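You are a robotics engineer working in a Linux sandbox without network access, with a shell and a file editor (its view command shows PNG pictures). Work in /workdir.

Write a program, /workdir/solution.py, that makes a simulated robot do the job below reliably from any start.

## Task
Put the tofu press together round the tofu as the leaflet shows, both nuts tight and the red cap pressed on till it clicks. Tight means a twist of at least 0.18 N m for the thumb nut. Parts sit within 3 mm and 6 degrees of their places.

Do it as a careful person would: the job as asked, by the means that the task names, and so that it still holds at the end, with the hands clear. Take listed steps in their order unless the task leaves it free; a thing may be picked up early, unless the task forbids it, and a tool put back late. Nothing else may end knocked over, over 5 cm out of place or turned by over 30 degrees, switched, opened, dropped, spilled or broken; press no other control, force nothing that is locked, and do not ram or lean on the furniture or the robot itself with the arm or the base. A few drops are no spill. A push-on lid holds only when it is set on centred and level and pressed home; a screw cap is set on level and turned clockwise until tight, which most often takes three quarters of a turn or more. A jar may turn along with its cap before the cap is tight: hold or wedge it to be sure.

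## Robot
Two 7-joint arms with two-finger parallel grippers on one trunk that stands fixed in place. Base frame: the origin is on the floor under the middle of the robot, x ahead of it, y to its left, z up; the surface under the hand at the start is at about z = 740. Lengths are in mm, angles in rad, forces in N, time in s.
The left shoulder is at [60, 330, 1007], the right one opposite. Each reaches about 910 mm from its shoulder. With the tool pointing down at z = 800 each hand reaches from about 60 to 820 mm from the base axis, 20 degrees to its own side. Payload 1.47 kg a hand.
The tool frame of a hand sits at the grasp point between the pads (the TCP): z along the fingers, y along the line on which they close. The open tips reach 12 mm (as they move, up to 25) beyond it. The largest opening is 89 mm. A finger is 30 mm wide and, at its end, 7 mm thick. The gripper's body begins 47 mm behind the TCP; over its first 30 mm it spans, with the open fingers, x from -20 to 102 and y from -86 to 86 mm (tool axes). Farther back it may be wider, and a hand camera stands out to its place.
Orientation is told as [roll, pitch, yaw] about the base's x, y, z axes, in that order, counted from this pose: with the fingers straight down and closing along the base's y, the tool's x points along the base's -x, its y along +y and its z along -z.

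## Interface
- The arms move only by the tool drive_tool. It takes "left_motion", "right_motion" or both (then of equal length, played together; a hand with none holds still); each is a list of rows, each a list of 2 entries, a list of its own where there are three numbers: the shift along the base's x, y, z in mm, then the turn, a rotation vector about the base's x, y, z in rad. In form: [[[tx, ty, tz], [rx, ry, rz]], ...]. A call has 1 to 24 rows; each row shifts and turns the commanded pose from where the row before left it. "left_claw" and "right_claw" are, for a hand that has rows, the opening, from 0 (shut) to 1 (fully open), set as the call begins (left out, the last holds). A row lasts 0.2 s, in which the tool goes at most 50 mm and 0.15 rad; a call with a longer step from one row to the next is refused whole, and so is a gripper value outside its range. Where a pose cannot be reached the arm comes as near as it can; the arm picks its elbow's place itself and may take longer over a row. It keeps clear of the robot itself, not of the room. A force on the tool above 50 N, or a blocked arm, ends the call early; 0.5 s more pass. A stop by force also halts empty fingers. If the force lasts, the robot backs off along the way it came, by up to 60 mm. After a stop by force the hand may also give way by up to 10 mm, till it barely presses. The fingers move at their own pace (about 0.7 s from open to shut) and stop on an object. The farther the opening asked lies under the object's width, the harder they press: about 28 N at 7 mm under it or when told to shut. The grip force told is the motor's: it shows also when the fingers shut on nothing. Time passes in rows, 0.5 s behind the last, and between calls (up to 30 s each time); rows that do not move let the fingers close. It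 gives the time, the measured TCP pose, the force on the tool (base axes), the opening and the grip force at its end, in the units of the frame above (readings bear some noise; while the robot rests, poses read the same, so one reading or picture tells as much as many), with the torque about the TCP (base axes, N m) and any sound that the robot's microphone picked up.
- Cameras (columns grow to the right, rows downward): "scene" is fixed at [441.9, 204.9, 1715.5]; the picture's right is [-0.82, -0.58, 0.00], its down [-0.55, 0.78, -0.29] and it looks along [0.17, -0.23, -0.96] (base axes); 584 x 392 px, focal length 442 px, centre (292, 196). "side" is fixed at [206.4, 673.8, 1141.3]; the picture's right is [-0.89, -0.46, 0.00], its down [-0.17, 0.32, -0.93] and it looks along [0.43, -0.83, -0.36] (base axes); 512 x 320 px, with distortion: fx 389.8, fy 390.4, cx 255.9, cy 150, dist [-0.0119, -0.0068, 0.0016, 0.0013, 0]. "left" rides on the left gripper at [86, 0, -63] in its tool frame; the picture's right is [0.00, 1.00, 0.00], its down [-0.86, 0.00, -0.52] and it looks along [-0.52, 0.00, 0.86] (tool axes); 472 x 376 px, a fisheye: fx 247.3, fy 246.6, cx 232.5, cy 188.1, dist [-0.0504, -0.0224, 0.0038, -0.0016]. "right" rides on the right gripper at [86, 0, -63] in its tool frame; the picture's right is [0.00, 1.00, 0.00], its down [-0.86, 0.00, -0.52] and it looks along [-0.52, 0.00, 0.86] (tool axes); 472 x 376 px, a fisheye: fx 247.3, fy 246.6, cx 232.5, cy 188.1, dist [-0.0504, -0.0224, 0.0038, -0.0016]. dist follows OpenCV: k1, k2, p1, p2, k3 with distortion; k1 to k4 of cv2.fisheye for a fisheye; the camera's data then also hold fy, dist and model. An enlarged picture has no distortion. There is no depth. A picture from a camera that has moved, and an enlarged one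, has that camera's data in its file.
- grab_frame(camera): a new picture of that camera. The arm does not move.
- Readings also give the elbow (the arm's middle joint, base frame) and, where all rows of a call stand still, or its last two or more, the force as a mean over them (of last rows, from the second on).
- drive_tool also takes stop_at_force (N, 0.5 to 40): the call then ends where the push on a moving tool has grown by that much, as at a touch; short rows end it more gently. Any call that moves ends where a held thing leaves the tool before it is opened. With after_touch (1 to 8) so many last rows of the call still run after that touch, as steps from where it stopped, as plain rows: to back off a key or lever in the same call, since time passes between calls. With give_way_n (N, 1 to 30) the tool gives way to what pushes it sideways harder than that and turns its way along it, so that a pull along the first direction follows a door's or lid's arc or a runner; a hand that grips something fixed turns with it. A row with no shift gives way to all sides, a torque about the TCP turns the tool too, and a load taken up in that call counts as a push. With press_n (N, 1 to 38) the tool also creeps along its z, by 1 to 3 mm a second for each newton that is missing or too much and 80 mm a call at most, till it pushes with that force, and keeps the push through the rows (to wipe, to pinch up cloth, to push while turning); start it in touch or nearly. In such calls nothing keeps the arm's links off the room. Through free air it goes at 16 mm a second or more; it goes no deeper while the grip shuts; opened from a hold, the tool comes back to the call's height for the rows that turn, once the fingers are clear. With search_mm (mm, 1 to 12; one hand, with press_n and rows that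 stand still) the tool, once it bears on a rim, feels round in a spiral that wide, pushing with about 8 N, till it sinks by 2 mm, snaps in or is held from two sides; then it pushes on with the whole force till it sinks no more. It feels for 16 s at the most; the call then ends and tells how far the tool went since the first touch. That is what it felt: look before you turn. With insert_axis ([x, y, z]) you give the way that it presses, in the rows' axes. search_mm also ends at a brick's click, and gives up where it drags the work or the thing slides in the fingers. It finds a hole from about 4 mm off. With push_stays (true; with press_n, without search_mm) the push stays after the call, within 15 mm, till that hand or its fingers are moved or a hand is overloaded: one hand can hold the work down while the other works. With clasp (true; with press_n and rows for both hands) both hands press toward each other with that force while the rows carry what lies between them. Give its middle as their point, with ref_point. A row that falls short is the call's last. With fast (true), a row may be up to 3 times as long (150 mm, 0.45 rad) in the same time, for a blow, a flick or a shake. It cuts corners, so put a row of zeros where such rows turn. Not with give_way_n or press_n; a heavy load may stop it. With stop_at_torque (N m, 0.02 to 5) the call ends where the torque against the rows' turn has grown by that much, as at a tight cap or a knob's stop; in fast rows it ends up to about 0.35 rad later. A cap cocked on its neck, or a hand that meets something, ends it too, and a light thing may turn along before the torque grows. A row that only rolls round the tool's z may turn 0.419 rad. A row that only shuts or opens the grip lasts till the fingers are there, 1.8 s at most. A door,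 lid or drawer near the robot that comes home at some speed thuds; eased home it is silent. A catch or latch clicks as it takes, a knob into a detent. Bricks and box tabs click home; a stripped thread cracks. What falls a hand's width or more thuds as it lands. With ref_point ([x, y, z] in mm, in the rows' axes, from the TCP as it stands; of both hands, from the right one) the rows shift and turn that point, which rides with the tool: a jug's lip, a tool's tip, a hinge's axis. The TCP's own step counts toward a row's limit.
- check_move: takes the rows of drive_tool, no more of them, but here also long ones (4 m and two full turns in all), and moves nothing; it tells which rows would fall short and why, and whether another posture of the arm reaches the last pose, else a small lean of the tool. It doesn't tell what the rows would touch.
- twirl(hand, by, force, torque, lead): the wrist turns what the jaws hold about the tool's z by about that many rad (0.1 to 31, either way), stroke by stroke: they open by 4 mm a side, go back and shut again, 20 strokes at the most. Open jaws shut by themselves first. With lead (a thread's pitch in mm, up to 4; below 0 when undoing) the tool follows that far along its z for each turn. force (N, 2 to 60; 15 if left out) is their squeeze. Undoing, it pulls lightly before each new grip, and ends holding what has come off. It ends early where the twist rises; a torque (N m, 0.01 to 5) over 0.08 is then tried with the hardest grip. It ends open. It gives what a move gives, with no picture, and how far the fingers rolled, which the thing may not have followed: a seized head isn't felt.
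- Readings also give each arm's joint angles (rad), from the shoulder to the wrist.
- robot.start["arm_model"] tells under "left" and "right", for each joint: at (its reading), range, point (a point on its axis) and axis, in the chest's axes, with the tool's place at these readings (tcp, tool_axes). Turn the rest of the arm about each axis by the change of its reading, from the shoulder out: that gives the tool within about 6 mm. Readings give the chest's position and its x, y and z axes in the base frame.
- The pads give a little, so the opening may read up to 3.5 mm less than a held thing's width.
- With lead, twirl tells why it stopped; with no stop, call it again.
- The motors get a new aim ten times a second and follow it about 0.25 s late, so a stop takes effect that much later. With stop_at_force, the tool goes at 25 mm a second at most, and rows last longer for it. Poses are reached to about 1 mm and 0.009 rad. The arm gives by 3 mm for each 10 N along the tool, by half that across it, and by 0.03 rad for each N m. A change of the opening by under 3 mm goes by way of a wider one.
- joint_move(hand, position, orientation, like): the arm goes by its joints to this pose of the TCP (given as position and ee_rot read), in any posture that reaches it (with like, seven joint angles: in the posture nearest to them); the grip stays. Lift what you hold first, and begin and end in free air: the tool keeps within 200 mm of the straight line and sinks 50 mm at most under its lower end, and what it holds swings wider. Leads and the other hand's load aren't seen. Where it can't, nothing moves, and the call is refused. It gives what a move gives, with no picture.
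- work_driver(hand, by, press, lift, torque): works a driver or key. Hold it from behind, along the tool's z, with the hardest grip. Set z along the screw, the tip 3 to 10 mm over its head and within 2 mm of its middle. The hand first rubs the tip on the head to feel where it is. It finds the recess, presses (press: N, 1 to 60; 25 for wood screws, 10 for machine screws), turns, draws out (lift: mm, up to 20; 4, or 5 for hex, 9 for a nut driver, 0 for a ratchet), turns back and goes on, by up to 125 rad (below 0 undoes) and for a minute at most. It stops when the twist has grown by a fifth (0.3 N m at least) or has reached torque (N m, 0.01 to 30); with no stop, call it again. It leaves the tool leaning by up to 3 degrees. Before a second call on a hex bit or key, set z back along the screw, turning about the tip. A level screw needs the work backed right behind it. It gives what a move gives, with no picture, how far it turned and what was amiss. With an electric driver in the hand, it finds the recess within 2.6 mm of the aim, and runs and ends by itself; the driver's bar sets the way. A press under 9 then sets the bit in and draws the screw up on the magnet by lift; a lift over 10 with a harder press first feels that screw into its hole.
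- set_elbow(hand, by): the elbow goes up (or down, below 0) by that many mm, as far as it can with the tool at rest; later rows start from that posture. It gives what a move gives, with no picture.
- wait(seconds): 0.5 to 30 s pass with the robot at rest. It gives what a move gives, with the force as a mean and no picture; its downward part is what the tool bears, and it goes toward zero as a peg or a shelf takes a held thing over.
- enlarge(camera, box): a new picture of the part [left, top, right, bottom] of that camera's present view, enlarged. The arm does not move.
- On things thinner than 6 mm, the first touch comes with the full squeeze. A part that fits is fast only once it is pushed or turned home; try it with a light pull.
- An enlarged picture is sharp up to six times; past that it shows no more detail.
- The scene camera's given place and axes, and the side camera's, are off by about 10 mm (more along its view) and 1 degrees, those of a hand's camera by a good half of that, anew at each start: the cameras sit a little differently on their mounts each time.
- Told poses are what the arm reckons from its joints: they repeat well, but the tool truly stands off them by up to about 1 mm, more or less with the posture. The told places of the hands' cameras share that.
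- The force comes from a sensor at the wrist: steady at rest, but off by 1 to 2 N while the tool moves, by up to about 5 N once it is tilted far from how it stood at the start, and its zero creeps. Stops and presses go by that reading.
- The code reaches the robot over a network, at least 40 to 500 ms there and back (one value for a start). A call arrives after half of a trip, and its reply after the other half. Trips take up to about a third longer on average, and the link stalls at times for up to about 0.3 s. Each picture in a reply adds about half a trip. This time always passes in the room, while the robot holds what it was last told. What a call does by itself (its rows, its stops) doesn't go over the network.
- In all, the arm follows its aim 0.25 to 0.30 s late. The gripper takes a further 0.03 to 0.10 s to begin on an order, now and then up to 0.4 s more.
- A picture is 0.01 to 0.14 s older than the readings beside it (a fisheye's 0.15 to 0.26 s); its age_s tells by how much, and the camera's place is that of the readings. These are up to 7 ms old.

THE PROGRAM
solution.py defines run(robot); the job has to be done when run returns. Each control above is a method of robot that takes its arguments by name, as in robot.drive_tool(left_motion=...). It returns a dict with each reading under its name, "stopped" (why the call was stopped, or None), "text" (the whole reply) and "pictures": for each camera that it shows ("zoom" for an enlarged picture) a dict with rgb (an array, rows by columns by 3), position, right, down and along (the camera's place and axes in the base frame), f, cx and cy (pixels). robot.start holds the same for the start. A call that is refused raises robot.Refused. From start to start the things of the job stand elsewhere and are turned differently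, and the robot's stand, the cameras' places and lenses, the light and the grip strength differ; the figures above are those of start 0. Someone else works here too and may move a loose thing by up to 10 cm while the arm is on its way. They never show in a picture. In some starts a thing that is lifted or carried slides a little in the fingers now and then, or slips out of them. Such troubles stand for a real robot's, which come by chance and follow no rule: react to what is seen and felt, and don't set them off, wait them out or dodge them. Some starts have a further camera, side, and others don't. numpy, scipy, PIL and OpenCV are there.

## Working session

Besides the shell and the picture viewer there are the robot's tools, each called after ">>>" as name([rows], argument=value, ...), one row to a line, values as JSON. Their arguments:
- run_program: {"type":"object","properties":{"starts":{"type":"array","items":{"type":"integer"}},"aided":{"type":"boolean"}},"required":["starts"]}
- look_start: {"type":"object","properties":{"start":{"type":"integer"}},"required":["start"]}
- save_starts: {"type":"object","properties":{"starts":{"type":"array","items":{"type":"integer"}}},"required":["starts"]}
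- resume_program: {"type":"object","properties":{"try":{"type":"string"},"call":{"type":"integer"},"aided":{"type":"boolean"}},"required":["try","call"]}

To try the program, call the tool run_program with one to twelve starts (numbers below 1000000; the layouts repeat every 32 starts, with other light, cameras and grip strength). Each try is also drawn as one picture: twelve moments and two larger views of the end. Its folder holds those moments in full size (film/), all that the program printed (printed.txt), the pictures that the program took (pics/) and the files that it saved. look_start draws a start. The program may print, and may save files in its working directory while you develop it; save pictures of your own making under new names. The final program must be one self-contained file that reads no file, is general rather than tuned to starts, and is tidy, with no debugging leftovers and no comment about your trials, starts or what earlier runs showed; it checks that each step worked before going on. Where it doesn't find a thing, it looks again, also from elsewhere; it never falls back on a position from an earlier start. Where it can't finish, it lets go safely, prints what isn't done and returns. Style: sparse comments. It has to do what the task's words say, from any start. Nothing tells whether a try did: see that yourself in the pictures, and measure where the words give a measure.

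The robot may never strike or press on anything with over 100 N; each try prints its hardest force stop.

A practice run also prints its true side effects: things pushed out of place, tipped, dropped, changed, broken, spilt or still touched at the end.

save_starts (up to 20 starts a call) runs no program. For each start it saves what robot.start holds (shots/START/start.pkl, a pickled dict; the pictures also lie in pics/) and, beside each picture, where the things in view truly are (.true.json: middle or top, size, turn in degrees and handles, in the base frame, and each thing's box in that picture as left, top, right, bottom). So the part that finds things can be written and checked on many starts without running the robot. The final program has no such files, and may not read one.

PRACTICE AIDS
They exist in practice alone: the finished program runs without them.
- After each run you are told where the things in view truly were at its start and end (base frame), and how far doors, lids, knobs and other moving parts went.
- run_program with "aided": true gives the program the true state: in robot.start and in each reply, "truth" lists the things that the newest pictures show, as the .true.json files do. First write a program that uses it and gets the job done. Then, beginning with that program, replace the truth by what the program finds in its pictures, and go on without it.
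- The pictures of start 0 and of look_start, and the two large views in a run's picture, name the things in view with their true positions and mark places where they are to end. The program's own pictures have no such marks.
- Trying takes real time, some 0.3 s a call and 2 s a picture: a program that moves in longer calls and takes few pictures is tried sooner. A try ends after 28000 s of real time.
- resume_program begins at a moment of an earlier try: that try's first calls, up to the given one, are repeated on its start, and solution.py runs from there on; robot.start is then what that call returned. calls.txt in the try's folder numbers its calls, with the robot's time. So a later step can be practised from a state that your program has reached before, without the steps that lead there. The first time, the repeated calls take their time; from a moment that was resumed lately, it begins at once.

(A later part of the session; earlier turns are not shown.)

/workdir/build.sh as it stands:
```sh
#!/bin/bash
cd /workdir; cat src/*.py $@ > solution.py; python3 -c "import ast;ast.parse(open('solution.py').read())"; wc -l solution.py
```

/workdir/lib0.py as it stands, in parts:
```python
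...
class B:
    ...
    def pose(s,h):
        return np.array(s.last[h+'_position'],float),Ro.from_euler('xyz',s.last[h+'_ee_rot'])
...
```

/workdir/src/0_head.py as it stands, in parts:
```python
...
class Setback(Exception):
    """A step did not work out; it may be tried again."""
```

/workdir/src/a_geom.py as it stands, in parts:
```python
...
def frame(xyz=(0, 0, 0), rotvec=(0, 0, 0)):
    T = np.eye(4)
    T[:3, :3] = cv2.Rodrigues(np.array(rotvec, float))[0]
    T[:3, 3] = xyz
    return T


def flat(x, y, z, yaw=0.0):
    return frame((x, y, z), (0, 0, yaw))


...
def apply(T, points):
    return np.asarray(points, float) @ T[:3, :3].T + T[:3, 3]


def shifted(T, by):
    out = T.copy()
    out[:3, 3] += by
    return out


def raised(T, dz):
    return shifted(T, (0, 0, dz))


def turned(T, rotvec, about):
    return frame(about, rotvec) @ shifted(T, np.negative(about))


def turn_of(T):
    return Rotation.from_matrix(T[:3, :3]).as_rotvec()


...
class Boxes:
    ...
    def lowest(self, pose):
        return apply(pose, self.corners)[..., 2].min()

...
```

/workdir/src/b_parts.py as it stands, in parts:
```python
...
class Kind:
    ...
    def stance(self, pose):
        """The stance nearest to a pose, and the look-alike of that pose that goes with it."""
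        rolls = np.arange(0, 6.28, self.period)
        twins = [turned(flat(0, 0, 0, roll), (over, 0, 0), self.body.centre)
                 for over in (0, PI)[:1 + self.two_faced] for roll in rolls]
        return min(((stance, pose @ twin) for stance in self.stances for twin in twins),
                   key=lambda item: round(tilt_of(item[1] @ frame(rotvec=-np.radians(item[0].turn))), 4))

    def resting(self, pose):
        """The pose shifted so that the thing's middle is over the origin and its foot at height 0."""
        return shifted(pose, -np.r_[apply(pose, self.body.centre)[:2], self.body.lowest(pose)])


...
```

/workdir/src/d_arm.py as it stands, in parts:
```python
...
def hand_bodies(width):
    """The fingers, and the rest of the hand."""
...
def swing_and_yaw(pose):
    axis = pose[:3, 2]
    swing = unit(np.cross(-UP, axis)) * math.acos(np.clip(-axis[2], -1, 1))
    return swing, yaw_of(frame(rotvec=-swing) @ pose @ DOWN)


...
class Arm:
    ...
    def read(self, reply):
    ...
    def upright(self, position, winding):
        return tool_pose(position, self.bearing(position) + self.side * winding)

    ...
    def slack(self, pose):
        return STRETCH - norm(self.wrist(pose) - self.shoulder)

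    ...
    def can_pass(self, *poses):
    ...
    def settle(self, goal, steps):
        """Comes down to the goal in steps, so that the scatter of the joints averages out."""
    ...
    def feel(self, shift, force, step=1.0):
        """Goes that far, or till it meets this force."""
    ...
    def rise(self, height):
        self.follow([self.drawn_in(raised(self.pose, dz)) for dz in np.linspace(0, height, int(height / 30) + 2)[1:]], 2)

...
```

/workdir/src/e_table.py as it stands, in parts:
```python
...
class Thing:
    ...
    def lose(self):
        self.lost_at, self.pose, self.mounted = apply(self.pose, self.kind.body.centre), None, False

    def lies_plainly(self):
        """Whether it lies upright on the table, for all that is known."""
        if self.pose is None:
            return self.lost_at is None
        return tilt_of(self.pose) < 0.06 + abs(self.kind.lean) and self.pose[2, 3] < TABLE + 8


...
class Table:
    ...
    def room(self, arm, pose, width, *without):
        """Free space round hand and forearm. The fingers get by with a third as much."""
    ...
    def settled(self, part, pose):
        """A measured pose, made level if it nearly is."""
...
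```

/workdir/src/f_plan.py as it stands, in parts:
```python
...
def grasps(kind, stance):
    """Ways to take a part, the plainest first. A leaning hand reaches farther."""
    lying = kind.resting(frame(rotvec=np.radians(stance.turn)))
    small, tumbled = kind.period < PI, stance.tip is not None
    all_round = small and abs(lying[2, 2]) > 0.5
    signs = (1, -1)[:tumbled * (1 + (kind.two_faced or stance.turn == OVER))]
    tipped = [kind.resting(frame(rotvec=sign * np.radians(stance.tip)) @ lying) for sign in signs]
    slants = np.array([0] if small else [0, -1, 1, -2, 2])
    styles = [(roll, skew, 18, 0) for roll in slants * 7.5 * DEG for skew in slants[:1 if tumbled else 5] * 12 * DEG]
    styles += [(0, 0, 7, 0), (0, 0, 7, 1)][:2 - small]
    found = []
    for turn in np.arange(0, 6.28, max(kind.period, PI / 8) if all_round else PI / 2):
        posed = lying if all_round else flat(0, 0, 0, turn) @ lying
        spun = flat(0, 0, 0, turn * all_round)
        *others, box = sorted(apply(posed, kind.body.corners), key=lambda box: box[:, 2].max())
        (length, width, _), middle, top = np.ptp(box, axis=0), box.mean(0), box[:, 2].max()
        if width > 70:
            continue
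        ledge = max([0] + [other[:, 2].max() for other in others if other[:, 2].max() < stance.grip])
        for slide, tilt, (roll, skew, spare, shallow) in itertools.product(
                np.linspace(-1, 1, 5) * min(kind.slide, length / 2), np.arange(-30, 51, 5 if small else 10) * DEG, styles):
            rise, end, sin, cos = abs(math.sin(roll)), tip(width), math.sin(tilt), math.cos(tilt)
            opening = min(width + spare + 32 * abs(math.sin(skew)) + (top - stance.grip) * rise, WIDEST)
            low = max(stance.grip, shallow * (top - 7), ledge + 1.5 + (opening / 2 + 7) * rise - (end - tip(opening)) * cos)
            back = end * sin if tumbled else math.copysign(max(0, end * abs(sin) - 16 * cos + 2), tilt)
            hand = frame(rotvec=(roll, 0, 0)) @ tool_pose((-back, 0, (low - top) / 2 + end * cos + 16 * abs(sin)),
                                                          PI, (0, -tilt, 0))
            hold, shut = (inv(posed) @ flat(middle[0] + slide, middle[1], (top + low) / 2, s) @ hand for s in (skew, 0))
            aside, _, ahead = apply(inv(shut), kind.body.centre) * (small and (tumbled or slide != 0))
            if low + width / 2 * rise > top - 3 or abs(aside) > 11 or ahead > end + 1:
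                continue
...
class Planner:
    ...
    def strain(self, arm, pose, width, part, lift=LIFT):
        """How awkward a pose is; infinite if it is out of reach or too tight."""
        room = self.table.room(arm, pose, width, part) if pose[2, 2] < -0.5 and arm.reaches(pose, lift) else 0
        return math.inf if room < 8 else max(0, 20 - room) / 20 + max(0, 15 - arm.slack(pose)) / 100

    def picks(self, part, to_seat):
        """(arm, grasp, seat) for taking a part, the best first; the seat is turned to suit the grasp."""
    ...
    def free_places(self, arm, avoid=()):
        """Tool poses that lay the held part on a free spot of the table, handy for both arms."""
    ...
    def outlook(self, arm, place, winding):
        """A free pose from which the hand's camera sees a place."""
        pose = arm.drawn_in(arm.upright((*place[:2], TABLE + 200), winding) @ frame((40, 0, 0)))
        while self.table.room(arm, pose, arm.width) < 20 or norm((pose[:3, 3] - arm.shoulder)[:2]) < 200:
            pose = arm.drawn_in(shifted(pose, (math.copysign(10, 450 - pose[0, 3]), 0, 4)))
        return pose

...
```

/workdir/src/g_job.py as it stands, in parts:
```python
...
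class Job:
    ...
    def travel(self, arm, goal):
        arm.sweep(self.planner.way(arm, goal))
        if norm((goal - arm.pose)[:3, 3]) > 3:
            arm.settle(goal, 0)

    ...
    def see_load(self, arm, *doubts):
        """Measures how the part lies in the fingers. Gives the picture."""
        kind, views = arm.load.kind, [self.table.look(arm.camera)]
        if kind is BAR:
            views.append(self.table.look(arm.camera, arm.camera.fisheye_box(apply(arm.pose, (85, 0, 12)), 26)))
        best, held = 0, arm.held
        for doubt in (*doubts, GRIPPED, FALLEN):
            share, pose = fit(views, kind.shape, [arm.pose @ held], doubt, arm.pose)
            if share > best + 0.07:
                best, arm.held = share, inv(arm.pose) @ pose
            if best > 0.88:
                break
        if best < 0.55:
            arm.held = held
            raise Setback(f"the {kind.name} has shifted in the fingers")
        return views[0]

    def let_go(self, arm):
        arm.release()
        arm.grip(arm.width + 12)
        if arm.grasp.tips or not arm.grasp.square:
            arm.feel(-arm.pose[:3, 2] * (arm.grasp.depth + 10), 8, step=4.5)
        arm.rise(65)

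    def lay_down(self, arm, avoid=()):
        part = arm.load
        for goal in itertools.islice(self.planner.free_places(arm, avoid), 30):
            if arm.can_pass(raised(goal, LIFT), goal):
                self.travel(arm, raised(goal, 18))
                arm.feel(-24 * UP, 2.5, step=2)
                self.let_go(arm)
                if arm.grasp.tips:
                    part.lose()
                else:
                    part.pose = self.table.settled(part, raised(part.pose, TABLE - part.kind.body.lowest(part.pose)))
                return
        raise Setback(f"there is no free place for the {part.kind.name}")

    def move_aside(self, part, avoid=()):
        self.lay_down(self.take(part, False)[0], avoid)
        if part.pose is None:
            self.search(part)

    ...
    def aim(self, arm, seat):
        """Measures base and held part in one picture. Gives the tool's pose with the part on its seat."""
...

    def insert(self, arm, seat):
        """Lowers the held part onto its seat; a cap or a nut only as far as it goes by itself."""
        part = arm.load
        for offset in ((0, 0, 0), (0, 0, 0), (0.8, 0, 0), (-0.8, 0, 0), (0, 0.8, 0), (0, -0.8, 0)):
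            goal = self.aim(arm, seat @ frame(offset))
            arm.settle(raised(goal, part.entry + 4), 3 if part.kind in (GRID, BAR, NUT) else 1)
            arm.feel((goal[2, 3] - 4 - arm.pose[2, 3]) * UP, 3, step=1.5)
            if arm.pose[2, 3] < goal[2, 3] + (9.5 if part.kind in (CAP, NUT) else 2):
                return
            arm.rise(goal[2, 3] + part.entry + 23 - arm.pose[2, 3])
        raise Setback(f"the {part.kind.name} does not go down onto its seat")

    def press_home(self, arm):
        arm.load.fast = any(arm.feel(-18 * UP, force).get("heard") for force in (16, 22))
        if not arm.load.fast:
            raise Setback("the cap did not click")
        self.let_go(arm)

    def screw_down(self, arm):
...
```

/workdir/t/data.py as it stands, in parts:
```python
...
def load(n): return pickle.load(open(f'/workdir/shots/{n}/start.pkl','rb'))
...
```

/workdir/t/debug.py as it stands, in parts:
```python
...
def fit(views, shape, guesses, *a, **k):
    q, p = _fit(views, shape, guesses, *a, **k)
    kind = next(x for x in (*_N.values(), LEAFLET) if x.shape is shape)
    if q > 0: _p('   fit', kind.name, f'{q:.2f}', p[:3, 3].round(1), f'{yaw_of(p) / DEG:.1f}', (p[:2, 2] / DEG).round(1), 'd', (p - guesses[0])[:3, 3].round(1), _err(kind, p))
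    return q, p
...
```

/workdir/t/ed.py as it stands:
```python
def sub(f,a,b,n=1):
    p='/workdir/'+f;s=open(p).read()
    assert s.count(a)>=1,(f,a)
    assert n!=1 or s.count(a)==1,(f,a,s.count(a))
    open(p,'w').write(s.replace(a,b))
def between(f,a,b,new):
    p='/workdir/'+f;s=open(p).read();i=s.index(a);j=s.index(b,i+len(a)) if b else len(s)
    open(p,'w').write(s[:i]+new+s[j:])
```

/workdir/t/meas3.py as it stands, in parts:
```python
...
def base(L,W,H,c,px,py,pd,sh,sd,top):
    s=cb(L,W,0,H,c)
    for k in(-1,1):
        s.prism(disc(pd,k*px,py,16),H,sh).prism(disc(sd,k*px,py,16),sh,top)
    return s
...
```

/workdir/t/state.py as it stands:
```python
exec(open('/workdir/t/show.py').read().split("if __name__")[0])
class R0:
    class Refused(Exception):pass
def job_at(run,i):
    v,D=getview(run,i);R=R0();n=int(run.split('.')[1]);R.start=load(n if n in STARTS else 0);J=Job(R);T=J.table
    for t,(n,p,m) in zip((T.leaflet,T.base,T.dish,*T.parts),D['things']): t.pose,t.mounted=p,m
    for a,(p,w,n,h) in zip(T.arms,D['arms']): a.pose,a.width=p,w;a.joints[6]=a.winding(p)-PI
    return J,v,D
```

```bash
cd /workdir && python3 - <<'E'
exec(open('t/ed.py').read())
between('src/f_plan.py','    slants = np.array(','    found = []','''    slants = np.array([0, -1, 1, -2, 2]) * DEG
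    if small:
        styles = [(0, 0, 18, 0)] + [(roll, skew, 7, 0) for roll in 10 * slants[:3]
                                    for skew in 15 * slants[:3 if kind is NUT and not tumbled else 1]]
    else:
        styles = [(0, 0, 7, 0), (0, 0, 7, 1)] + [(roll, skew, 18, 0) for roll in 7.5 * slants
                                                 for skew in 12 * slants[:1 if tumbled else 5]]
''')
sub('src/f_plan.py','opening = min(width + spare + 32 * abs(math.sin(skew)) + (top - stance.grip) * rise, WIDEST)','opening = min(width + spare + (9 if small else 32) * abs(skew) + (top - stance.grip) * rise, WIDEST)')
sub('src/f_plan.py','np.arange(-30, 51, 5 if small else 10)','np.arange(-30, 56, 5 if small else 10)')
E
cat > /tmp/a.py <<'E'
exec(open('/workdir/t/state.py').read())
J,v,D=job_at('18.3',90);T=J.table;arm=J.arms[1]
part=T.parts[-2];t0=time.time();print(len(grasps(NUT,NUT.stances[0])),time.time()-t0)
for d in ((0,0,0),(0,5,0),(0,10,0),(10,0,0),(20,0,0),(-15,15,0)):
  P=part.pose;part.pose=shifted(P,d);t0=time.time();print(d)
  for arm,g,_ in J.planner.picks(part,False)[:3]:
    p=part.pose@g.hold;print('  ',round(g.cost,2),round(g.tilt/DEG),p[:3,3],round(swing_and_yaw(p)[1]/DEG),p[2,1].round(2),round(arm.slack(p)),round(T.room(arm,p,g.opening,part)),round(g.opening),round(time.time()-t0))
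  part.pose=P
E
python3 /tmp/a.py
```

```text
3680 0.5365781784057617
(0, 0, 0)
   1.18 55 [ 887.23 -196.57  773.17] -165 0.0 29 13 38 0
   1.63 50 [ 890.55 -199.65  773.69] -170 -0.17 22 18 40 0
   1.71 55 [ 888.18 -200.13  772.85] -170 -0.17 28 23 40 0
(0, 5, 0)
(0, 10, 0)
(10, 0, 0)
   1.71 55 [ 898.18 -200.13  772.85] -170 -0.17 18 19 40 0
   1.63 50 [ 900.55 -199.65  773.69] -170 -0.17 12 17 40 0
   1.54 45 [ 902.98 -199.11  774.32] -169 -0.17 3 14 40 0
(20, 0, 0)
   1.71 55 [ 908.18 -200.13  772.85] -170 -0.17 8 19 40 0
   1.63 50 [ 910.55 -199.65  773.69] -170 -0.17 2 17 40 0
(-15, 15, 0)
   1.63 50 [ 876.16 -185.44  773.69] -115 0.17 2 31 40 0
   1.71 55 [ 875.08 -187.6   772.85] -115 0.17 4 29 40 0
   2.14 50 [ 877.29 -185.68  774.03] -135 0.0 12 20 41 0
```

```bash
cd /workdir && python3 - <<'E'
exec(open('t/ed.py').read())
between('src/f_plan.py','    slants = np.array(','    found = []','''    slants = np.array([0, -1, 1, -2, 2]) * DEG
    skews = 12 * slants[:1 if tumbled else {NUT: 3, CAP: 1}.get(kind, 5)]
    styles = [(roll, skew, 7 if small else 18, 0) for roll in 7.5 * slants for skew in skews]
    styles += [(0, 0, 18, 0)] if small else [(0, 0, 7, 0), (0, 0, 7, 1)]
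''')
between('src/f_plan.py','    def free_places(self','    def outlook(self','''    def free_places(self, arm, rest, avoid):
        """Tool poses that lay the held part on a free spot of the table, handy for both arms."""
        body, tips = arm.load.kind.body, arm.grasp.tips
        tool = arm.load.kind.resting(rest) @ inv(arm.held)
        tool = raised(tool, max(0, 1.6 - min(hand_bodies(round(arm.width + more))[0].lowest(tool) for more in (0, 12))))
        here, home = arm.pose[:2, 3], self.table.base.pose[:2, 3]
        yaw = swing_and_yaw(arm.pose)[1] - swing_and_yaw(tool)[1]

        def detour(spot):
            handy = min(other.slack(other.upright((*spot, TABLE + 60), PI)) for other in self.table.arms)
            return norm(spot - here) + 0.5 * norm(spot - home) + 500 * (handy < 20)

        spots = sorted(np.mgrid[340 + 64 * tips:661:32, -320:321:32].reshape(2, -1).T, key=detour)
        for margin, place, turn in itertools.product((40, 22), spots, sorted(np.arange(-6, 6) * PI / 6, key=abs)):
            goal = flat(*place, TABLE, yaw + turn) @ tool
            pose = goal @ arm.held
            gap = min([self.table.gap(body, pose)] + [BASE.body.gap(body, inv(base) @ pose) for base in avoid])
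            if gap > margin * (1 + 0.6 * tips) and self.strain(arm, goal, arm.width + 12, arm.load) < 0.2 + 0.4 * tips:
                yield goal

''')
E
```

```text
(no output)
```

```bash
cd /workdir && python3 - <<'E'
exec(open('t/ed.py').read())
between('src/g_job.py','    def lay_down(self','    def move_aside(self','''    def lay_down(self, arm, avoid=()):
        part = arm.load
        goals = (goal for rest in (arm.grasp.rest, DOWN @ arm.held)
                 for goal in itertools.islice(self.planner.free_places(arm, rest, avoid), 20))
        goal = next((goal for goal in goals if arm.can_pass(raised(goal, LIFT), goal)), None)
        if goal is None:
            raise Setback(f"there is no free place for the {part.kind.name}")
        self.travel(arm, raised(goal, 18))
        arm.feel(-24 * UP, 2.5, step=2)
        self.let_go(arm)
        part.pose = self.table.settled(part, raised(part.pose, TABLE - part.kind.body.lowest(part.pose)))
        if arm.grasp.tips or not part.lies_plainly():
            part.lose()

''')
between('src/g_job.py','    def insert(self','    def press_home(self','''    def insert(self, arm, seat):
        """Lowers the held part onto its seat; a cap or a nut only as far as it goes by itself."""
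        part = arm.load
        near_enough = {CAP: 9.5, NUT: 9.5, GRID: 3}.get(part.kind, 4.5)
        for offset in ((0, 0, 0), (0, 0, 0), (0.8, 0, 0), (-0.8, 0, 0), (0, 0.8, 0), (0, -0.8, 0)):
            goal = self.aim(arm, seat @ frame(offset))
            arm.settle(raised(goal, part.entry + 4), 3 if part.kind in (GRID, BAR, NUT) else 1)
            for force in (3, 6, 6):
                arm.feel((goal[2, 3] - 4 - arm.pose[2, 3]) * UP, force, step=1.5)
                short = arm.pose[2, 3] - goal[2, 3]
                if short < near_enough:
                    return
                if part.kind is not BAR or short > part.entry - 1:
                    break
            arm.rise(part.entry + 23 - short)
        raise Setback(f"the {part.kind.name} does not go down onto its seat")

''')
sub('src/g_job.py','''        best, held = 0, arm.held
        for doubt in (*doubts, GRIPPED, FALLEN):
            share, pose = fit(views, kind.shape, [arm.pose @ held], doubt, arm.pose)
''','''        best, held, skew = 0, arm.held, turn_of(arm.grasp.shut @ inv(arm.grasp.hold))
        guesses = [arm.pose @ held @ frame(rotvec=k * skew) for k in np.linspace(0, 1, 1 + int(norm(skew) / 0.1))]
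        for doubt in (*doubts, GRIPPED, FALLEN):
            share, pose = fit(views, kind.shape, guesses, doubt, arm.pose)
''')
sub('src/g_job.py','''        guesses = [arm.pose @ held @ frame(rotvec=k * skew) for k in np.linspace(0, 1, 1 + int(norm(skew) / 0.1))]
''','''        guesses = [arm.pose @ held @ turned(np.eye(4), k * skew, apply(inv(held), (0, 0, 15)))
                   for k in np.linspace(0, 1, 1 + int(norm(skew) / 0.1))]
''')
sub('src/g_job.py','''        if best < 0.55:
            arm.held = held''','''        if best < 0.62:
            arm.held = held''')
E
./build.sh t/debug.py; (python3 t/mock.py 0 1 2 3 4 5 6 7 > /tmp/m1 2>&1 &  python3 t/mock.py 8 9 10 11 12 13 14 15 > /tmp/m2 2>&1; wait); cat /tmp/m1 /tmp/m2 | cut -c1-420; grep -h -A3 "\. [lr] .*f\?'stop_at_force': 8" runs/018*/trace.txt | grep " fit " | awk '{print $4,$5}' | sort | awk '{a[$1]=a[$1]" "$2} END{for(k in a) print k,a[k]}' | cut -c1-200
```

```text
1818 solution.py
0 [849.  10.] cap r t0 c0.0 top63 | grid l t20 c0.6 top65 | tofu l t10 c0.2 top69 | mould r t10 c0.2 top99 | plate r t0 c0.0 top111 | bar l t10 c1.1 RELAY bar l t0 c0.0 top158 | nut l t0 c0.0 top158 | nut r t10 c0.2 RELAY nut r t0 c0.0 top158 | sim 322s calls 164 cpu 59s
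1 [868.  77.] cap r t30 c0.5 RELAY cap l t0 c0.0 top95 | grid l t20 c0.6 top55 | tofu l t10 c0.2 top63 | mould r t10 c0.2 top99 | plate r t-10 c0.2 top111 | bar l t0 c0.5 RELAY bar l t0 c0.0 top158 | nut l t0 c0.0 top158 | nut l t0 c0.0 top158 | sim 323s calls 167 cpu 55s
2 [871.  88.] DRAG [-30.   0.] cap l t0 c0.0 top75 | grid l t20 c0.6 top65 | tofu l t10 c0.2 top65 | mould r t20 c0.5 top99 | plate r t-10 c0.2 top111 | bar l t10 c1.1 RELAY bar l t0 c0.0 top158 | nut l t0 c0.0 top158 | nut r t0 c0.0 top158 | sim 318s calls 163 cpu 52s
3 [864.  60.] cap r t0 c0.0 top85 | grid l t20 c0.6 top65 | tofu l t10 c0.2 top65 | mould l t10 c0.2 top99 | plate l t20 c0.3 top111 | bar r t0 c0.0 top158 | nut l t0 c0.0 top158 | nut r t45 c1.0 RELAY nut r t0 c0.0 top158 | sim 303s calls 155 cpu 43s
4 [869. -14.] DRAG [-91.92 -91.92] cap r t0 c0.0 top63 | grid l t20 c0.6 top53 | tofu l t10 c0.2 top63 | mould l t10 c0.2 top99 | plate r t0 c0.0 top111 | bar r t0 c0.0 top158 | nut l t0 c0.1 top158 | nut r t15 c0.3 RELAY nut r t0 c0.0 top158 | sim 334s calls 171 cpu 39s
5 [ 845. -153.] cap r t0 c0.0 top63 | grid r t0 c0.5   NEAR 1.7 [692.47 -60.   791.67]
   NEAR 0.3 [692.47 -60.   790.27]
   NEAR 0.3 [692.47 -60.   790.27]
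 top65 | tofu l t10 c0.2 top65 | mould r t10 c0.2 top99 | plate r t0 c0.0 top111 | bar r t0 c0.0 top158 | nut l t0 c0.0 top158 | nut r t0 c0.0 top158 | sim 280s calls 143 cpu 34s
6 [876. -75.] cap r t0 c0.0 top75 | grid r t20 c0.6 top65 | tofu l t10 c0.2 top65 | mould r t-10 c0.6 top99 | plate r t0 c0.0 top111 | bar r t30 c0.5 top158 | nut r t0 c0.0 top158 | nut r t-10 c0.2 RELAY nut r t0 c0.0 top158 | sim 282s calls 147 cpu 40s
7 [857.  94.] cap r t0 c0.0 top75 | grid l t20 c0.6 top53 | tofu l t10 c0.2 top63 | mould r t30 c1.1 top99 | plate r t0 c0.0 top111 | bar l t10 c1.1 RELAY bar l t0 c0.0 top158 | nut l t0 c0.0 top158 | nut r t0 c0.1 top158 | sim 308s calls 162 cpu 32s
8 [870.  20.] cap r t-5 c0.1 top95 | grid l t20 c0.6 top65 | tofu l t10 c0.2 top69 | mould l t10 c0.2 top99 | plate r t0 c0.0 top111 | bar r t10 c1.1 RELAY bar r t0 c0.0 top158 | nut l t0 c0.0 top158 | nut r t0 c0.0 top158 | sim 297s calls 157 cpu 28s
9 [884. -20.] cap r t0 c0.0 top75 | grid l t20 c0.6 top53 | tofu l t10 c0.2 top63 | mould l t10 c0.2 top99 | plate r t0 c0.0 top111 | bar l t20 c1.2 RELAY bar l t0 c0.0 top158 | nut l t0 c0.0 top158 | nut r t0 c0.0 top158 | sim 313s calls 162 cpu 41s
10 [907.  47.] cap r t-5 c0.1 top63 | grid r t20 c0.6 top65 | tofu l t-20 c1.3 RELAY tofu l t10 c0.2 top65 | mould r t10 c0.2 top99 | plate r t0 c0.0 top111 | bar r t40 c1.1 RELAY bar r t0 c0.0 top158 | nut l t0 c0.0 top158 | nut r t0 c0.0 top158 | sim 333s calls 167 cpu 27s
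11 [815.  55.] cap r t0 c0.0 top95 | grid l t20 c0.6 top65 | tofu l t10 c0.2 top65 | mould r t10 c0.2 top99 | plate r t10 c0.2 top111 | bar r t40 c1.3 RELAY bar r t10 c0.2 top158 | nut l t0 c0.0 top158 | nut l t0 c0.0 top158 | sim 287s calls 148 cpu 48s
12 [863. -54.] cap r t-15 c0.3 top105 | grid l t20 c0.6 top65 | tofu l t10 c0.2 top65 | mould r t10 c0.2 top155 | plate r t0 c0.0 top111 | bar l t30 c0.8 top158 | nut l t0 c0.0 top158 | nut r t0 c0.0 top158 | sim 275s calls 142 cpu 31s
13 [ 892. -164.] DRAG [-21.21 -21.21] cap r t0 c0.0 top65 | grid r t20 c0.6 top65 | tofu r t10 c0.2 top65 | mould r t10 c0.2 top99 | plate r t0 c0.0 top111 | bar r t30 c2.5 RELAY bar r t0 c0.0 top158 | nut l t0 c0.0 RELAY nut r t0 c0.0 top158 | nut r t0 c0.0 top158 | sim 336s calls 175 cpu 36s
14 [888.  61.] DRAG [-77.27 -20.71] cap r t15 c0.3 top63 | grid r t20 c0.6 top53 | tofu l t0 c0.0 RELAY tofu r t10 c0.2 top63 | mould r t10 c0.2 top99 | plate r t0 c0.0 top111 | bar l t30 c0.5 RELAY bar r t0 c0.0 top158 | nut l t0 c0.0 RELAY nut r t0 c0.0 top158 | nut r t0 c0.0 top158 | sim 377s calls 194 cpu 26s
15 [903. -80.] cap r t0 c0.0 top75 | grid r t20 c0.6 top55 | tofu l t10 c0.2 top63 | mould r t20 c0.3 top99 | plate r t0 c0.0 top111 | bar l t40 c3.2 RELAY bar l t0 c0.0 top158 | nut l t0 c0.0 top158 | nut r t0 c0.0 top158 | sim 305s calls 157 cpu 33s
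grid  0.99 0.99 1.00 1.00 1.00 1.00 1.00 1.00 1.00 1.00 1.00 1.00
cap  0.70 0.82 0.87 0.91 0.94 1.00 1.00 1.00 1.00 1.00 1.00 1.00 1.00
nut  0.22 0.44 0.49 0.54 0.60 0.79 0.81 0.86 0.87 0.89 0.90 0.90 0.91 0.93 0.95 0.95 0.97 0.97 0.98 0.98 1.00 1.00 1.00 1.00 1.00 1.00 1.00 1.00 1.00 1.00 1.00 1.00
plate  0.93 0.95 0.97 0.99 0.99 0.99 0.99 1.00 1.00 1.00 1.00 1.00 1.00
mould  0.89 0.90 0.92 0.95 0.97 0.97 0.97 0.98 0.99 1.00 1.00 1.00 1.00
tofu  0.86 0.87 0.88 0.96 0.99 1.00 1.00 1.00 1.00 1.00 1.00 1.00 1.00 1.00 1.00
bar  0.24 0.84 0.86 0.93 0.96 0.96 0.98 0.98 0.99 1.00 1.00 1.00 1.00 1.00 1.00 1.00 1.00 1.00 1.00
```

>>> run_program(starts=[0,1,3,4,5,6,7,9,10,14,45,47], aided=true)

```text
start 0: the program ran to its end; ended at 743 s after 433 calls; force stops 0; side effects: none; picture: runs/020_start0/film.png
truly, at the start (base frame, mm): press base middle [645.0, -30.0, 807.0], turned -90.0 degrees; drain grid middle [537.0, 242.0, 748.0], turned 60.0 degrees; firm tofu block middle [707.0, 241.0, 762.0], turned -91.0 degrees; tofu mould middle [608.0, -365.0, 769.0], turned 25.0 degrees; press plate middle [678.0, -241.0, 757.0], turned 13.0 degrees; cross bar middle [792.0, 43.0, 748.0], turned 86.0 degrees; thumb nut middle [503.0, 26.0, 749.0], turned -142.0 degrees; thumb nut middle [799.0, -270.0, 749.0], turned -136.0 degrees; spout cap middle [557.0, -185.0, 750.0], turned -173.0 degrees; tofu dish middle [707.0, 241.0, 745.0], turned -88.0 degrees
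truly, at the end (base frame, mm): press base middle [646.0, -30.0, 807.0], turned -90.0 degrees; drain grid middle [654.0, -30.0, 772.0], turned 90.0 degrees; firm tofu block middle [654.0, -31.0, 798.0], turned -90.0 degrees; tofu mould middle [655.0, -30.0, 799.0], turned 90.0 degrees; press plate middle [655.0, -29.0, 833.0], turned 90.0 degrees; cross bar middle [654.0, -30.0, 859.0], turned 90.0 degrees; thumb nut middle [653.0, 58.0, 876.0], turned -8.0 degrees; thumb nut middle [654.0, -118.0, 876.0], turned -8.0 degrees; spout cap middle [598.0, -80.0, 780.0], turned -135.0 degrees
The press is put together.
calls 433 pictures 91 sim 742 real 1293 cpu 81

start 1: the program ran to its end; ended at 1170 s after 666 calls; force stops 0; side effects: none; picture: runs/020_start1/film.png
truly, at the start (base frame, mm): press base middle [639.0, 96.0, 807.0], turned 94.0 degrees; drain grid middle [563.0, 379.0, 748.0], turned 118.0 degrees; firm tofu block middle [498.0, 210.0, 758.0], turned -93.0 degrees; tofu mould middle [659.0, -266.0, 769.0], turned -5.0 degrees; press plate middle [563.0, -132.0, 757.0], turned 23.0 degrees; cross bar middle [799.0, 290.0, 748.0], turned -98.0 degrees; thumb nut middle [516.0, 92.0, 749.0], turned 166.0 degrees; thumb nut middle [425.0, 7.0, 749.0], turned 28.0 degrees; spout cap middle [806.0, -1.0, 750.0], turned 56.0 degrees; tofu dish middle [695.0, 310.0, 745.0], turned -90.0 degrees
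truly, at the end (base frame, mm): press base middle [638.0, 95.0, 807.0], turned 93.0 degrees; drain grid middle [630.0, 94.0, 772.0], turned 93.0 degrees; firm tofu block middle [631.0, 94.0, 798.0], turned -87.0 degrees; tofu mould middle [630.0, 94.0, 799.0], turned 93.0 degrees; press plate middle [631.0, 95.0, 833.0], turned 93.0 degrees; cross bar middle [631.0, 95.0, 859.0], turned -87.0 degrees; thumb nut middle [626.0, 182.0, 876.0], turned 171.0 degrees; thumb nut middle [635.0, 7.0, 876.0], turned -7.0 degrees; spout cap middle [684.0, 147.0, 780.0], turned 70.0 degrees
Setback: the cap has slipped out of the left hand.
Setback: the plate has slipped out of the right hand.
Setback: the plate has slipped out of the left hand.
The press is put together.
calls 666 pictures 154 sim 1170 real 1872 cpu 151

start 3: the program ran to its end; ended at 638 s after 395 calls; force stops 0; side effects: none; picture: runs/020_start3/film.png
truly, at the start (base frame, mm): press base middle [522.0, -9.0, 807.0], turned -135.0 degrees; drain grid middle [424.0, 209.0, 748.0], turned -157.0 degrees; firm tofu block middle [624.0, 371.0, 758.0], turned 154.0 degrees; tofu mould middle [415.0, -279.0, 769.0], turned -118.0 degrees; press plate middle [773.0, 56.0, 757.0], turned 174.0 degrees; cross bar middle [711.0, -147.0, 748.0], turned -77.0 degrees; thumb nut middle [489.0, 296.0, 749.0], turned -15.0 degrees; thumb nut middle [900.0, -193.0, 749.0], turned 81.0 degrees; spout cap middle [599.0, -222.0, 750.0], turned -145.0 degrees; tofu dish middle [695.0, 210.0, 745.0], turned -90.0 degrees
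truly, at the end (base frame, mm): press base middle [522.0, -9.0, 807.0], turned -135.0 degrees; drain grid middle [528.0, -15.0, 772.0], turned -135.0 degrees; firm tofu block middle [528.0, -15.0, 798.0], turned 46.0 degrees; tofu mould middle [529.0, -15.0, 799.0], turned -135.0 degrees; press plate middle [529.0, -15.0, 833.0], turned -135.0 degrees; cross bar middle [529.0, -15.0, 859.0], turned -135.0 degrees; thumb nut middle [590.0, 47.0, 876.0], turned -53.0 degrees; thumb nut middle [466.0, -77.0, 876.0], turned -145.0 degrees; spout cap middle [453.0, -11.0, 780.0], turned -149.0 degrees
The press is put together.
calls 395 pictures 87 sim 638 real 1137 cpu 82

start 4: the program ran to its end; ended at 775 s after 440 calls; force stops 0; side effects: none; picture: runs/020_start4/film.png
truly, at the start (base frame, mm): press base middle [709.0, -22.0, 807.0], turned -11.0 degrees; drain grid middle [383.0, 212.0, 748.0], turned -138.0 degrees; firm tofu block middle [659.0, 255.0, 762.0], turned -89.0 degrees; tofu mould middle [386.0, -160.0, 769.0], turned -173.0 degrees; press plate middle [669.0, -324.0, 757.0], turned 114.0 degrees; cross bar middle [476.0, 15.0, 748.0], turned -146.0 degrees; thumb nut middle [761.0, 174.0, 749.0], turned 176.0 degrees; thumb nut middle [803.0, -206.0, 749.0], turned 101.0 degrees; spout cap middle [569.0, -306.0, 750.0], turned 116.0 degrees
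truly, at the end (base frame, mm): press base middle [630.0, -83.0, 807.0], turned -30.0 degrees; drain grid middle [635.0, -76.0, 772.0], turned 150.0 degrees; firm tofu block middle [636.0, -76.0, 798.0], turned -30.0 degrees; tofu mould middle [635.0, -75.0, 799.0], turned 150.0 degrees; press plate middle [635.0, -76.0, 833.0], turned 150.0 degrees; cross bar middle [634.0, -75.0, 859.0], turned 150.0 degrees; thumb nut middle [558.0, -32.0, 876.0], turned -131.0 degrees; thumb nut middle [710.0, -120.0, 876.0], turned -129.0 degrees; spout cap middle [649.0, -149.0, 780.0], turned -42.0 degrees
The press is put together.
calls 440 pictures 91 sim 775 real 1362 cpu 75

start 5: the program ran to its end; ended at 629 s after 389 calls; force stops 0; side effects: none; picture: runs/020_start5/film.png
truly, at the start (base frame, mm): press base middle [676.0, -27.0, 807.0], turned -76.0 degrees; drain grid middle [487.0, 212.0, 748.0], turned 161.0 degrees; firm tofu block middle [604.0, 372.0, 758.0], turned 78.0 degrees; tofu mould middle [612.0, -275.0, 769.0], turned 137.0 degrees; press plate middle [678.0, -427.0, 757.0], turned -73.0 degrees; cross bar middle [464.0, -54.0, 748.0], turned 35.0 degrees; thumb nut middle [421.0, 306.0, 749.0], turned -39.0 degrees; thumb nut middle [772.0, -272.0, 749.0], turned -17.0 degrees; spout cap middle [505.0, -239.0, 750.0], turned -131.0 degrees; tofu dish middle [695.0, 210.0, 745.0], turned -90.0 degrees
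truly, at the end (base frame, mm): press base middle [676.0, -27.0, 807.0], turned -76.0 degrees; drain grid middle [684.0, -25.0, 772.0], turned 104.0 degrees; firm tofu block middle [684.0, -26.0, 798.0], turned 104.0 degrees; tofu mould middle [685.0, -25.0, 799.0], turned -76.0 degrees; press plate middle [685.0, -25.0, 833.0], turned -76.0 degrees; cross bar middle [684.0, -26.0, 859.0], turned 104.0 degrees; thumb nut middle [662.0, 60.0, 876.0], turned 54.0 degrees; thumb nut middle [705.0, -110.0, 876.0], turned -43.0 degrees; spout cap middle [641.0, -87.0, 780.0], turned -63.0 degrees
The press is put together.
calls 389 pictures 80 sim 629 real 1091 cpu 76

start 6: the program ran to its end; ended at 908 s after 491 calls; force stops 0; side effects: none; picture: runs/020_start6/film.png
truly, at the start (base frame, mm): press base middle [545.0, -160.0, 807.0], turned 142.0 degrees; drain grid middle [559.0, 148.0, 748.0], turned -100.0 degrees; firm tofu block middle [716.0, 397.0, 758.0], turned 86.0 degrees; tofu mould middle [829.0, -416.0, 769.0], turned -38.0 degrees; press plate middle [577.0, -355.0, 757.0], turned -16.0 degrees; cross bar middle [765.0, -105.0, 748.0], turned -90.0 degrees; thumb nut middle [539.0, 9.0, 749.0], turned -125.0 degrees; thumb nut middle [793.0, -258.0, 749.0], turned -40.0 degrees; spout cap middle [677.0, -409.0, 750.0], turned -91.0 degrees
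truly, at the end (base frame, mm): press base middle [545.0, -161.0, 807.0], turned 141.0 degrees; drain grid middle [540.0, -167.0, 772.0], turned -39.0 degrees; firm tofu block middle [541.0, -167.0, 798.0], turned 141.0 degrees; tofu mould middle [541.0, -166.0, 799.0], turned -39.0 degrees; press plate middle [542.0, -166.0, 833.0], turned -39.0 degrees; cross bar middle [541.0, -166.0, 859.0], turned -39.0 degrees; thumb nut middle [472.0, -112.0, 876.0], turned 177.0 degrees; thumb nut middle [609.0, -222.0, 876.0], turned 43.0 degrees; spout cap middle [536.0, -92.0, 780.0], turned 0.0 degrees
Setback: the mould has slipped out of the right hand.
The press is put together.
calls 491 pictures 113 sim 908 real 1453 cpu 94

start 7: the program ran to its end; ended at 672 s after 407 calls; force stops 0; side effects: none; picture: runs/020_start7/film.png
truly, at the start (base frame, mm): press base middle [499.0, 4.0, 807.0], turned -26.0 degrees; drain grid middle [686.0, 112.0, 748.0], turned 79.0 degrees; firm tofu block middle [727.0, 421.0, 758.0], turned 119.0 degrees; tofu mould middle [880.0, -298.0, 769.0], turned 1.0 degrees; press plate middle [681.0, -433.0, 757.0], turned -64.0 degrees; cross bar middle [822.0, 155.0, 748.0], turned -90.0 degrees; thumb nut middle [554.0, 265.0, 749.0], turned 145.0 degrees; thumb nut middle [766.0, -205.0, 749.0], turned 42.0 degrees; spout cap middle [669.0, -238.0, 750.0], turned 156.0 degrees; tofu dish middle [745.0, 260.0, 745.0], turned -90.0 degrees
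truly, at the end (base frame, mm): press base middle [501.0, -3.0, 807.0], turned -24.0 degrees; drain grid middle [504.0, 5.0, 772.0], turned 156.0 degrees; firm tofu block middle [504.0, 5.0, 798.0], turned 156.0 degrees; tofu mould middle [505.0, 5.0, 799.0], turned -24.0 degrees; press plate middle [505.0, 5.0, 833.0], turned -24.0 degrees; cross bar middle [504.0, 4.0, 859.0], turned -24.0 degrees; thumb nut middle [424.0, 40.0, 876.0], turned 147.0 degrees; thumb nut middle [584.0, -32.0, 876.0], turned 145.0 degrees; spout cap middle [527.0, -67.0, 780.0], turned 168.0 degrees
The press is put together.
calls 407 pictures 86 sim 672 real 1145 cpu 64

start 9: the program ran to its end; ended at 700 s after 405 calls; force stops 0; side effects: none; picture: runs/020_start9/film.png
truly, at the start (base frame, mm): press base middle [603.0, 49.0, 807.0], turned 24.0 degrees; drain grid middle [483.0, 343.0, 748.0], turned 121.0 degrees; firm tofu block middle [676.0, 467.0, 758.0], turned -46.0 degrees; tofu mould middle [427.0, -145.0, 769.0], turned 170.0 degrees; press plate middle [711.0, -171.0, 757.0], turned -170.0 degrees; cross bar middle [803.0, 52.0, 748.0], turned 90.0 degrees; thumb nut middle [601.0, 337.0, 749.0], turned -34.0 degrees; thumb nut middle [652.0, -385.0, 749.0], turned -14.0 degrees; spout cap middle [479.0, -234.0, 750.0], turned 111.0 degrees; tofu dish middle [695.0, 310.0, 745.0], turned -90.0 degrees
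truly, at the end (base frame, mm): press base middle [602.0, 50.0, 807.0], turned 24.0 degrees; drain grid middle [599.0, 58.0, 772.0], turned 24.0 degrees; firm tofu block middle [599.0, 58.0, 798.0], turned -155.0 degrees; tofu mould middle [598.0, 58.0, 799.0], turned -155.0 degrees; press plate middle [598.0, 59.0, 833.0], turned -155.0 degrees; cross bar middle [599.0, 57.0, 859.0], turned 24.0 degrees; thumb nut middle [679.0, 94.0, 876.0], turned -33.0 degrees; thumb nut middle [518.0, 21.0, 876.0], turned 14.0 degrees; spout cap middle [667.0, 27.0, 780.0], turned 93.0 degrees
The press is put together.
calls 405 pictures 85 sim 700 real 1187 cpu 82

start 10: the program ran to its end; ended at 797 s after 517 calls; force stops 0; side effects: none; picture: runs/020_start10/film.png
truly, at the start (base frame, mm): press base middle [601.0, 8.0, 807.0], turned -154.0 degrees; drain grid middle [451.0, 186.0, 748.0], turned -35.0 degrees; firm tofu block middle [837.0, 232.0, 758.0], turned -109.0 degrees; tofu mould middle [600.0, -222.0, 769.0], turned -116.0 degrees; press plate middle [766.0, -283.0, 757.0], turned 172.0 degrees; cross bar middle [802.0, -23.0, 748.0], turned -101.0 degrees; thumb nut middle [604.0, 300.0, 749.0], turned -45.0 degrees; thumb nut middle [609.0, -401.0, 749.0], turned 5.0 degrees; spout cap middle [765.0, -429.0, 750.0], turned -1.0 degrees
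truly, at the end (base frame, mm): press base middle [600.0, 9.0, 807.0], turned -154.0 degrees; drain grid middle [604.0, 2.0, 772.0], turned -154.0 degrees; firm tofu block middle [605.0, 2.0, 798.0], turned -153.0 degrees; tofu mould middle [605.0, 3.0, 799.0], turned -154.0 degrees; press plate middle [606.0, 3.0, 833.0], turned -154.0 degrees; cross bar middle [604.0, 2.0, 859.0], turned -154.0 degrees; thumb nut middle [683.0, 41.0, 876.0], turned 151.0 degrees; thumb nut middle [525.0, -37.0, 876.0], turned 62.0 degrees; spout cap middle [534.0, 30.0, 780.0], turned -32.0 degrees
Setback: the bar has slipped out of the right hand.
The press is put together.
calls 517 pictures 106 sim 797 real 1257 cpu 75

start 14: the program ran to its end; ended at 1031 s after 643 calls; force stops 0; side effects: none; picture: runs/020_start14/film.png
truly, at the start (base frame, mm): press base middle [705.0, -111.0, 807.0], turned 44.0 degrees; drain grid middle [535.0, 190.0, 748.0], turned 28.0 degrees; firm tofu block middle [678.0, 338.0, 762.0], turned -90.0 degrees; tofu mould middle [487.0, -257.0, 769.0], turned 100.0 degrees; press plate middle [421.0, -100.0, 757.0], turned -83.0 degrees; cross bar middle [793.0, 153.0, 748.0], turned -76.0 degrees; thumb nut middle [506.0, 312.0, 749.0], turned -52.0 degrees; thumb nut middle [711.0, -359.0, 749.0], turned -115.0 degrees; spout cap middle [799.0, -295.0, 750.0], turned -50.0 degrees; tofu dish middle [686.0, 330.0, 745.0], turned -87.0 degrees
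truly, at the end (base frame, mm): press base middle [648.0, -139.0, 807.0], turned 57.0 degrees; drain grid middle [642.0, -134.0, 772.0], turned 57.0 degrees; firm tofu block middle [643.0, -134.0, 798.0], turned -123.0 degrees; tofu mould middle [642.0, -134.0, 799.0], turned 57.0 degrees; press plate middle [643.0, -133.0, 833.0], turned -124.0 degrees; cross bar middle [642.0, -134.0, 859.0], turned -124.0 degrees; thumb nut middle [690.0, -61.0, 876.0], turned 137.0 degrees; thumb nut middle [593.0, -208.0, 876.0], turned -43.0 degrees; spout cap middle [716.0, -123.0, 780.0], turned -36.0 degrees
Setback: the tofu has slipped out of the right hand.
Setback: the nut has slipped out of the left hand.
The press is put together.
calls 643 pictures 143 sim 1031 real 1591 cpu 83

start 45: the program ran to its end; ended at 844 s after 528 calls; force stops 0; side effects: none; picture: runs/020_start45/film.png
truly, at the start (base frame, mm): press base middle [707.0, -112.0, 807.0], turned -82.0 degrees; drain grid middle [526.0, 210.0, 748.0], turned -163.0 degrees; firm tofu block middle [567.0, 99.0, 758.0], turned 109.0 degrees; tofu mould middle [714.0, -543.0, 769.0], turned 156.0 degrees; press plate middle [500.0, -43.0, 757.0], turned 98.0 degrees; cross bar middle [838.0, -101.0, 748.0], turned -92.0 degrees; thumb nut middle [658.0, 267.0, 749.0], turned -60.0 degrees; thumb nut middle [457.0, -301.0, 749.0], turned -134.0 degrees; spout cap middle [770.0, -299.0, 750.0], turned -171.0 degrees
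truly, at the end (base frame, mm): press base middle [695.0, -129.0, 807.0], turned -78.0 degrees; drain grid middle [704.0, -128.0, 772.0], turned 102.0 degrees; firm tofu block middle [704.0, -128.0, 798.0], turned 102.0 degrees; tofu mould middle [704.0, -129.0, 799.0], turned 102.0 degrees; press plate middle [704.0, -129.0, 833.0], turned 102.0 degrees; cross bar middle [704.0, -128.0, 859.0], turned -78.0 degrees; thumb nut middle [685.0, -42.0, 876.0], turned -85.0 degrees; thumb nut middle [722.0, -214.0, 876.0], turned -132.0 degrees; spout cap middle [659.0, -188.0, 780.0], turned -121.0 degrees
Setback: the nut is no longer where it was.
The press is put together.
calls 528 pictures 112 sim 844 real 1296 cpu 77

start 47: the program ran to its end; ended at 1121 s after 726 calls; force stops 0; side effects: none; picture: runs/020_start47/film.png
truly, at the start (base frame, mm): press base middle [499.0, -93.0, 807.0], turned -31.0 degrees; drain grid middle [585.0, 156.0, 748.0], turned -17.0 degrees; firm tofu block middle [439.0, 248.0, 758.0], turned -144.0 degrees; tofu mould middle [826.0, -487.0, 769.0], turned -158.0 degrees; press plate middle [744.0, -127.0, 757.0], turned -129.0 degrees; cross bar middle [850.0, 61.0, 748.0], turned 82.0 degrees; thumb nut middle [712.0, 402.0, 749.0], turned 127.0 degrees; thumb nut middle [497.0, -289.0, 749.0], turned 154.0 degrees; spout cap middle [646.0, -480.0, 750.0], turned 60.0 degrees; tofu dish middle [745.0, 160.0, 745.0], turned -90.0 degrees
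truly, at the end (base frame, mm): press base middle [499.0, -93.0, 807.0], turned -31.0 degrees; drain grid middle [504.0, -86.0, 772.0], turned -31.0 degrees; firm tofu block middle [504.0, -86.0, 798.0], turned -31.0 degrees; tofu mould middle [504.0, -86.0, 799.0], turned -31.0 degrees; press plate middle [504.0, -85.0, 833.0], turned 149.0 degrees; cross bar middle [504.0, -86.0, 859.0], turned 149.0 degrees; thumb nut middle [428.0, -41.0, 876.0], turned 49.0 degrees; thumb nut middle [579.0, -132.0, 876.0], turned -38.0 degrees; spout cap middle [518.0, -160.0, 780.0], turned 68.0 degrees
Setback: the tofu does not sit in its place.
Setback: the tofu has left its place.
Setback: the tofu has slipped out of the right hand.
Setback: the right hand was stopped: stopped in row 2 (right hand): the held thing left the tool.
Setback: the bar has slipped out of the left hand.
Setback: the bar has slipped out of the left hand.
The press is put together.
calls 726 pictures 177 sim 1121 real 1727 cpu 114
```

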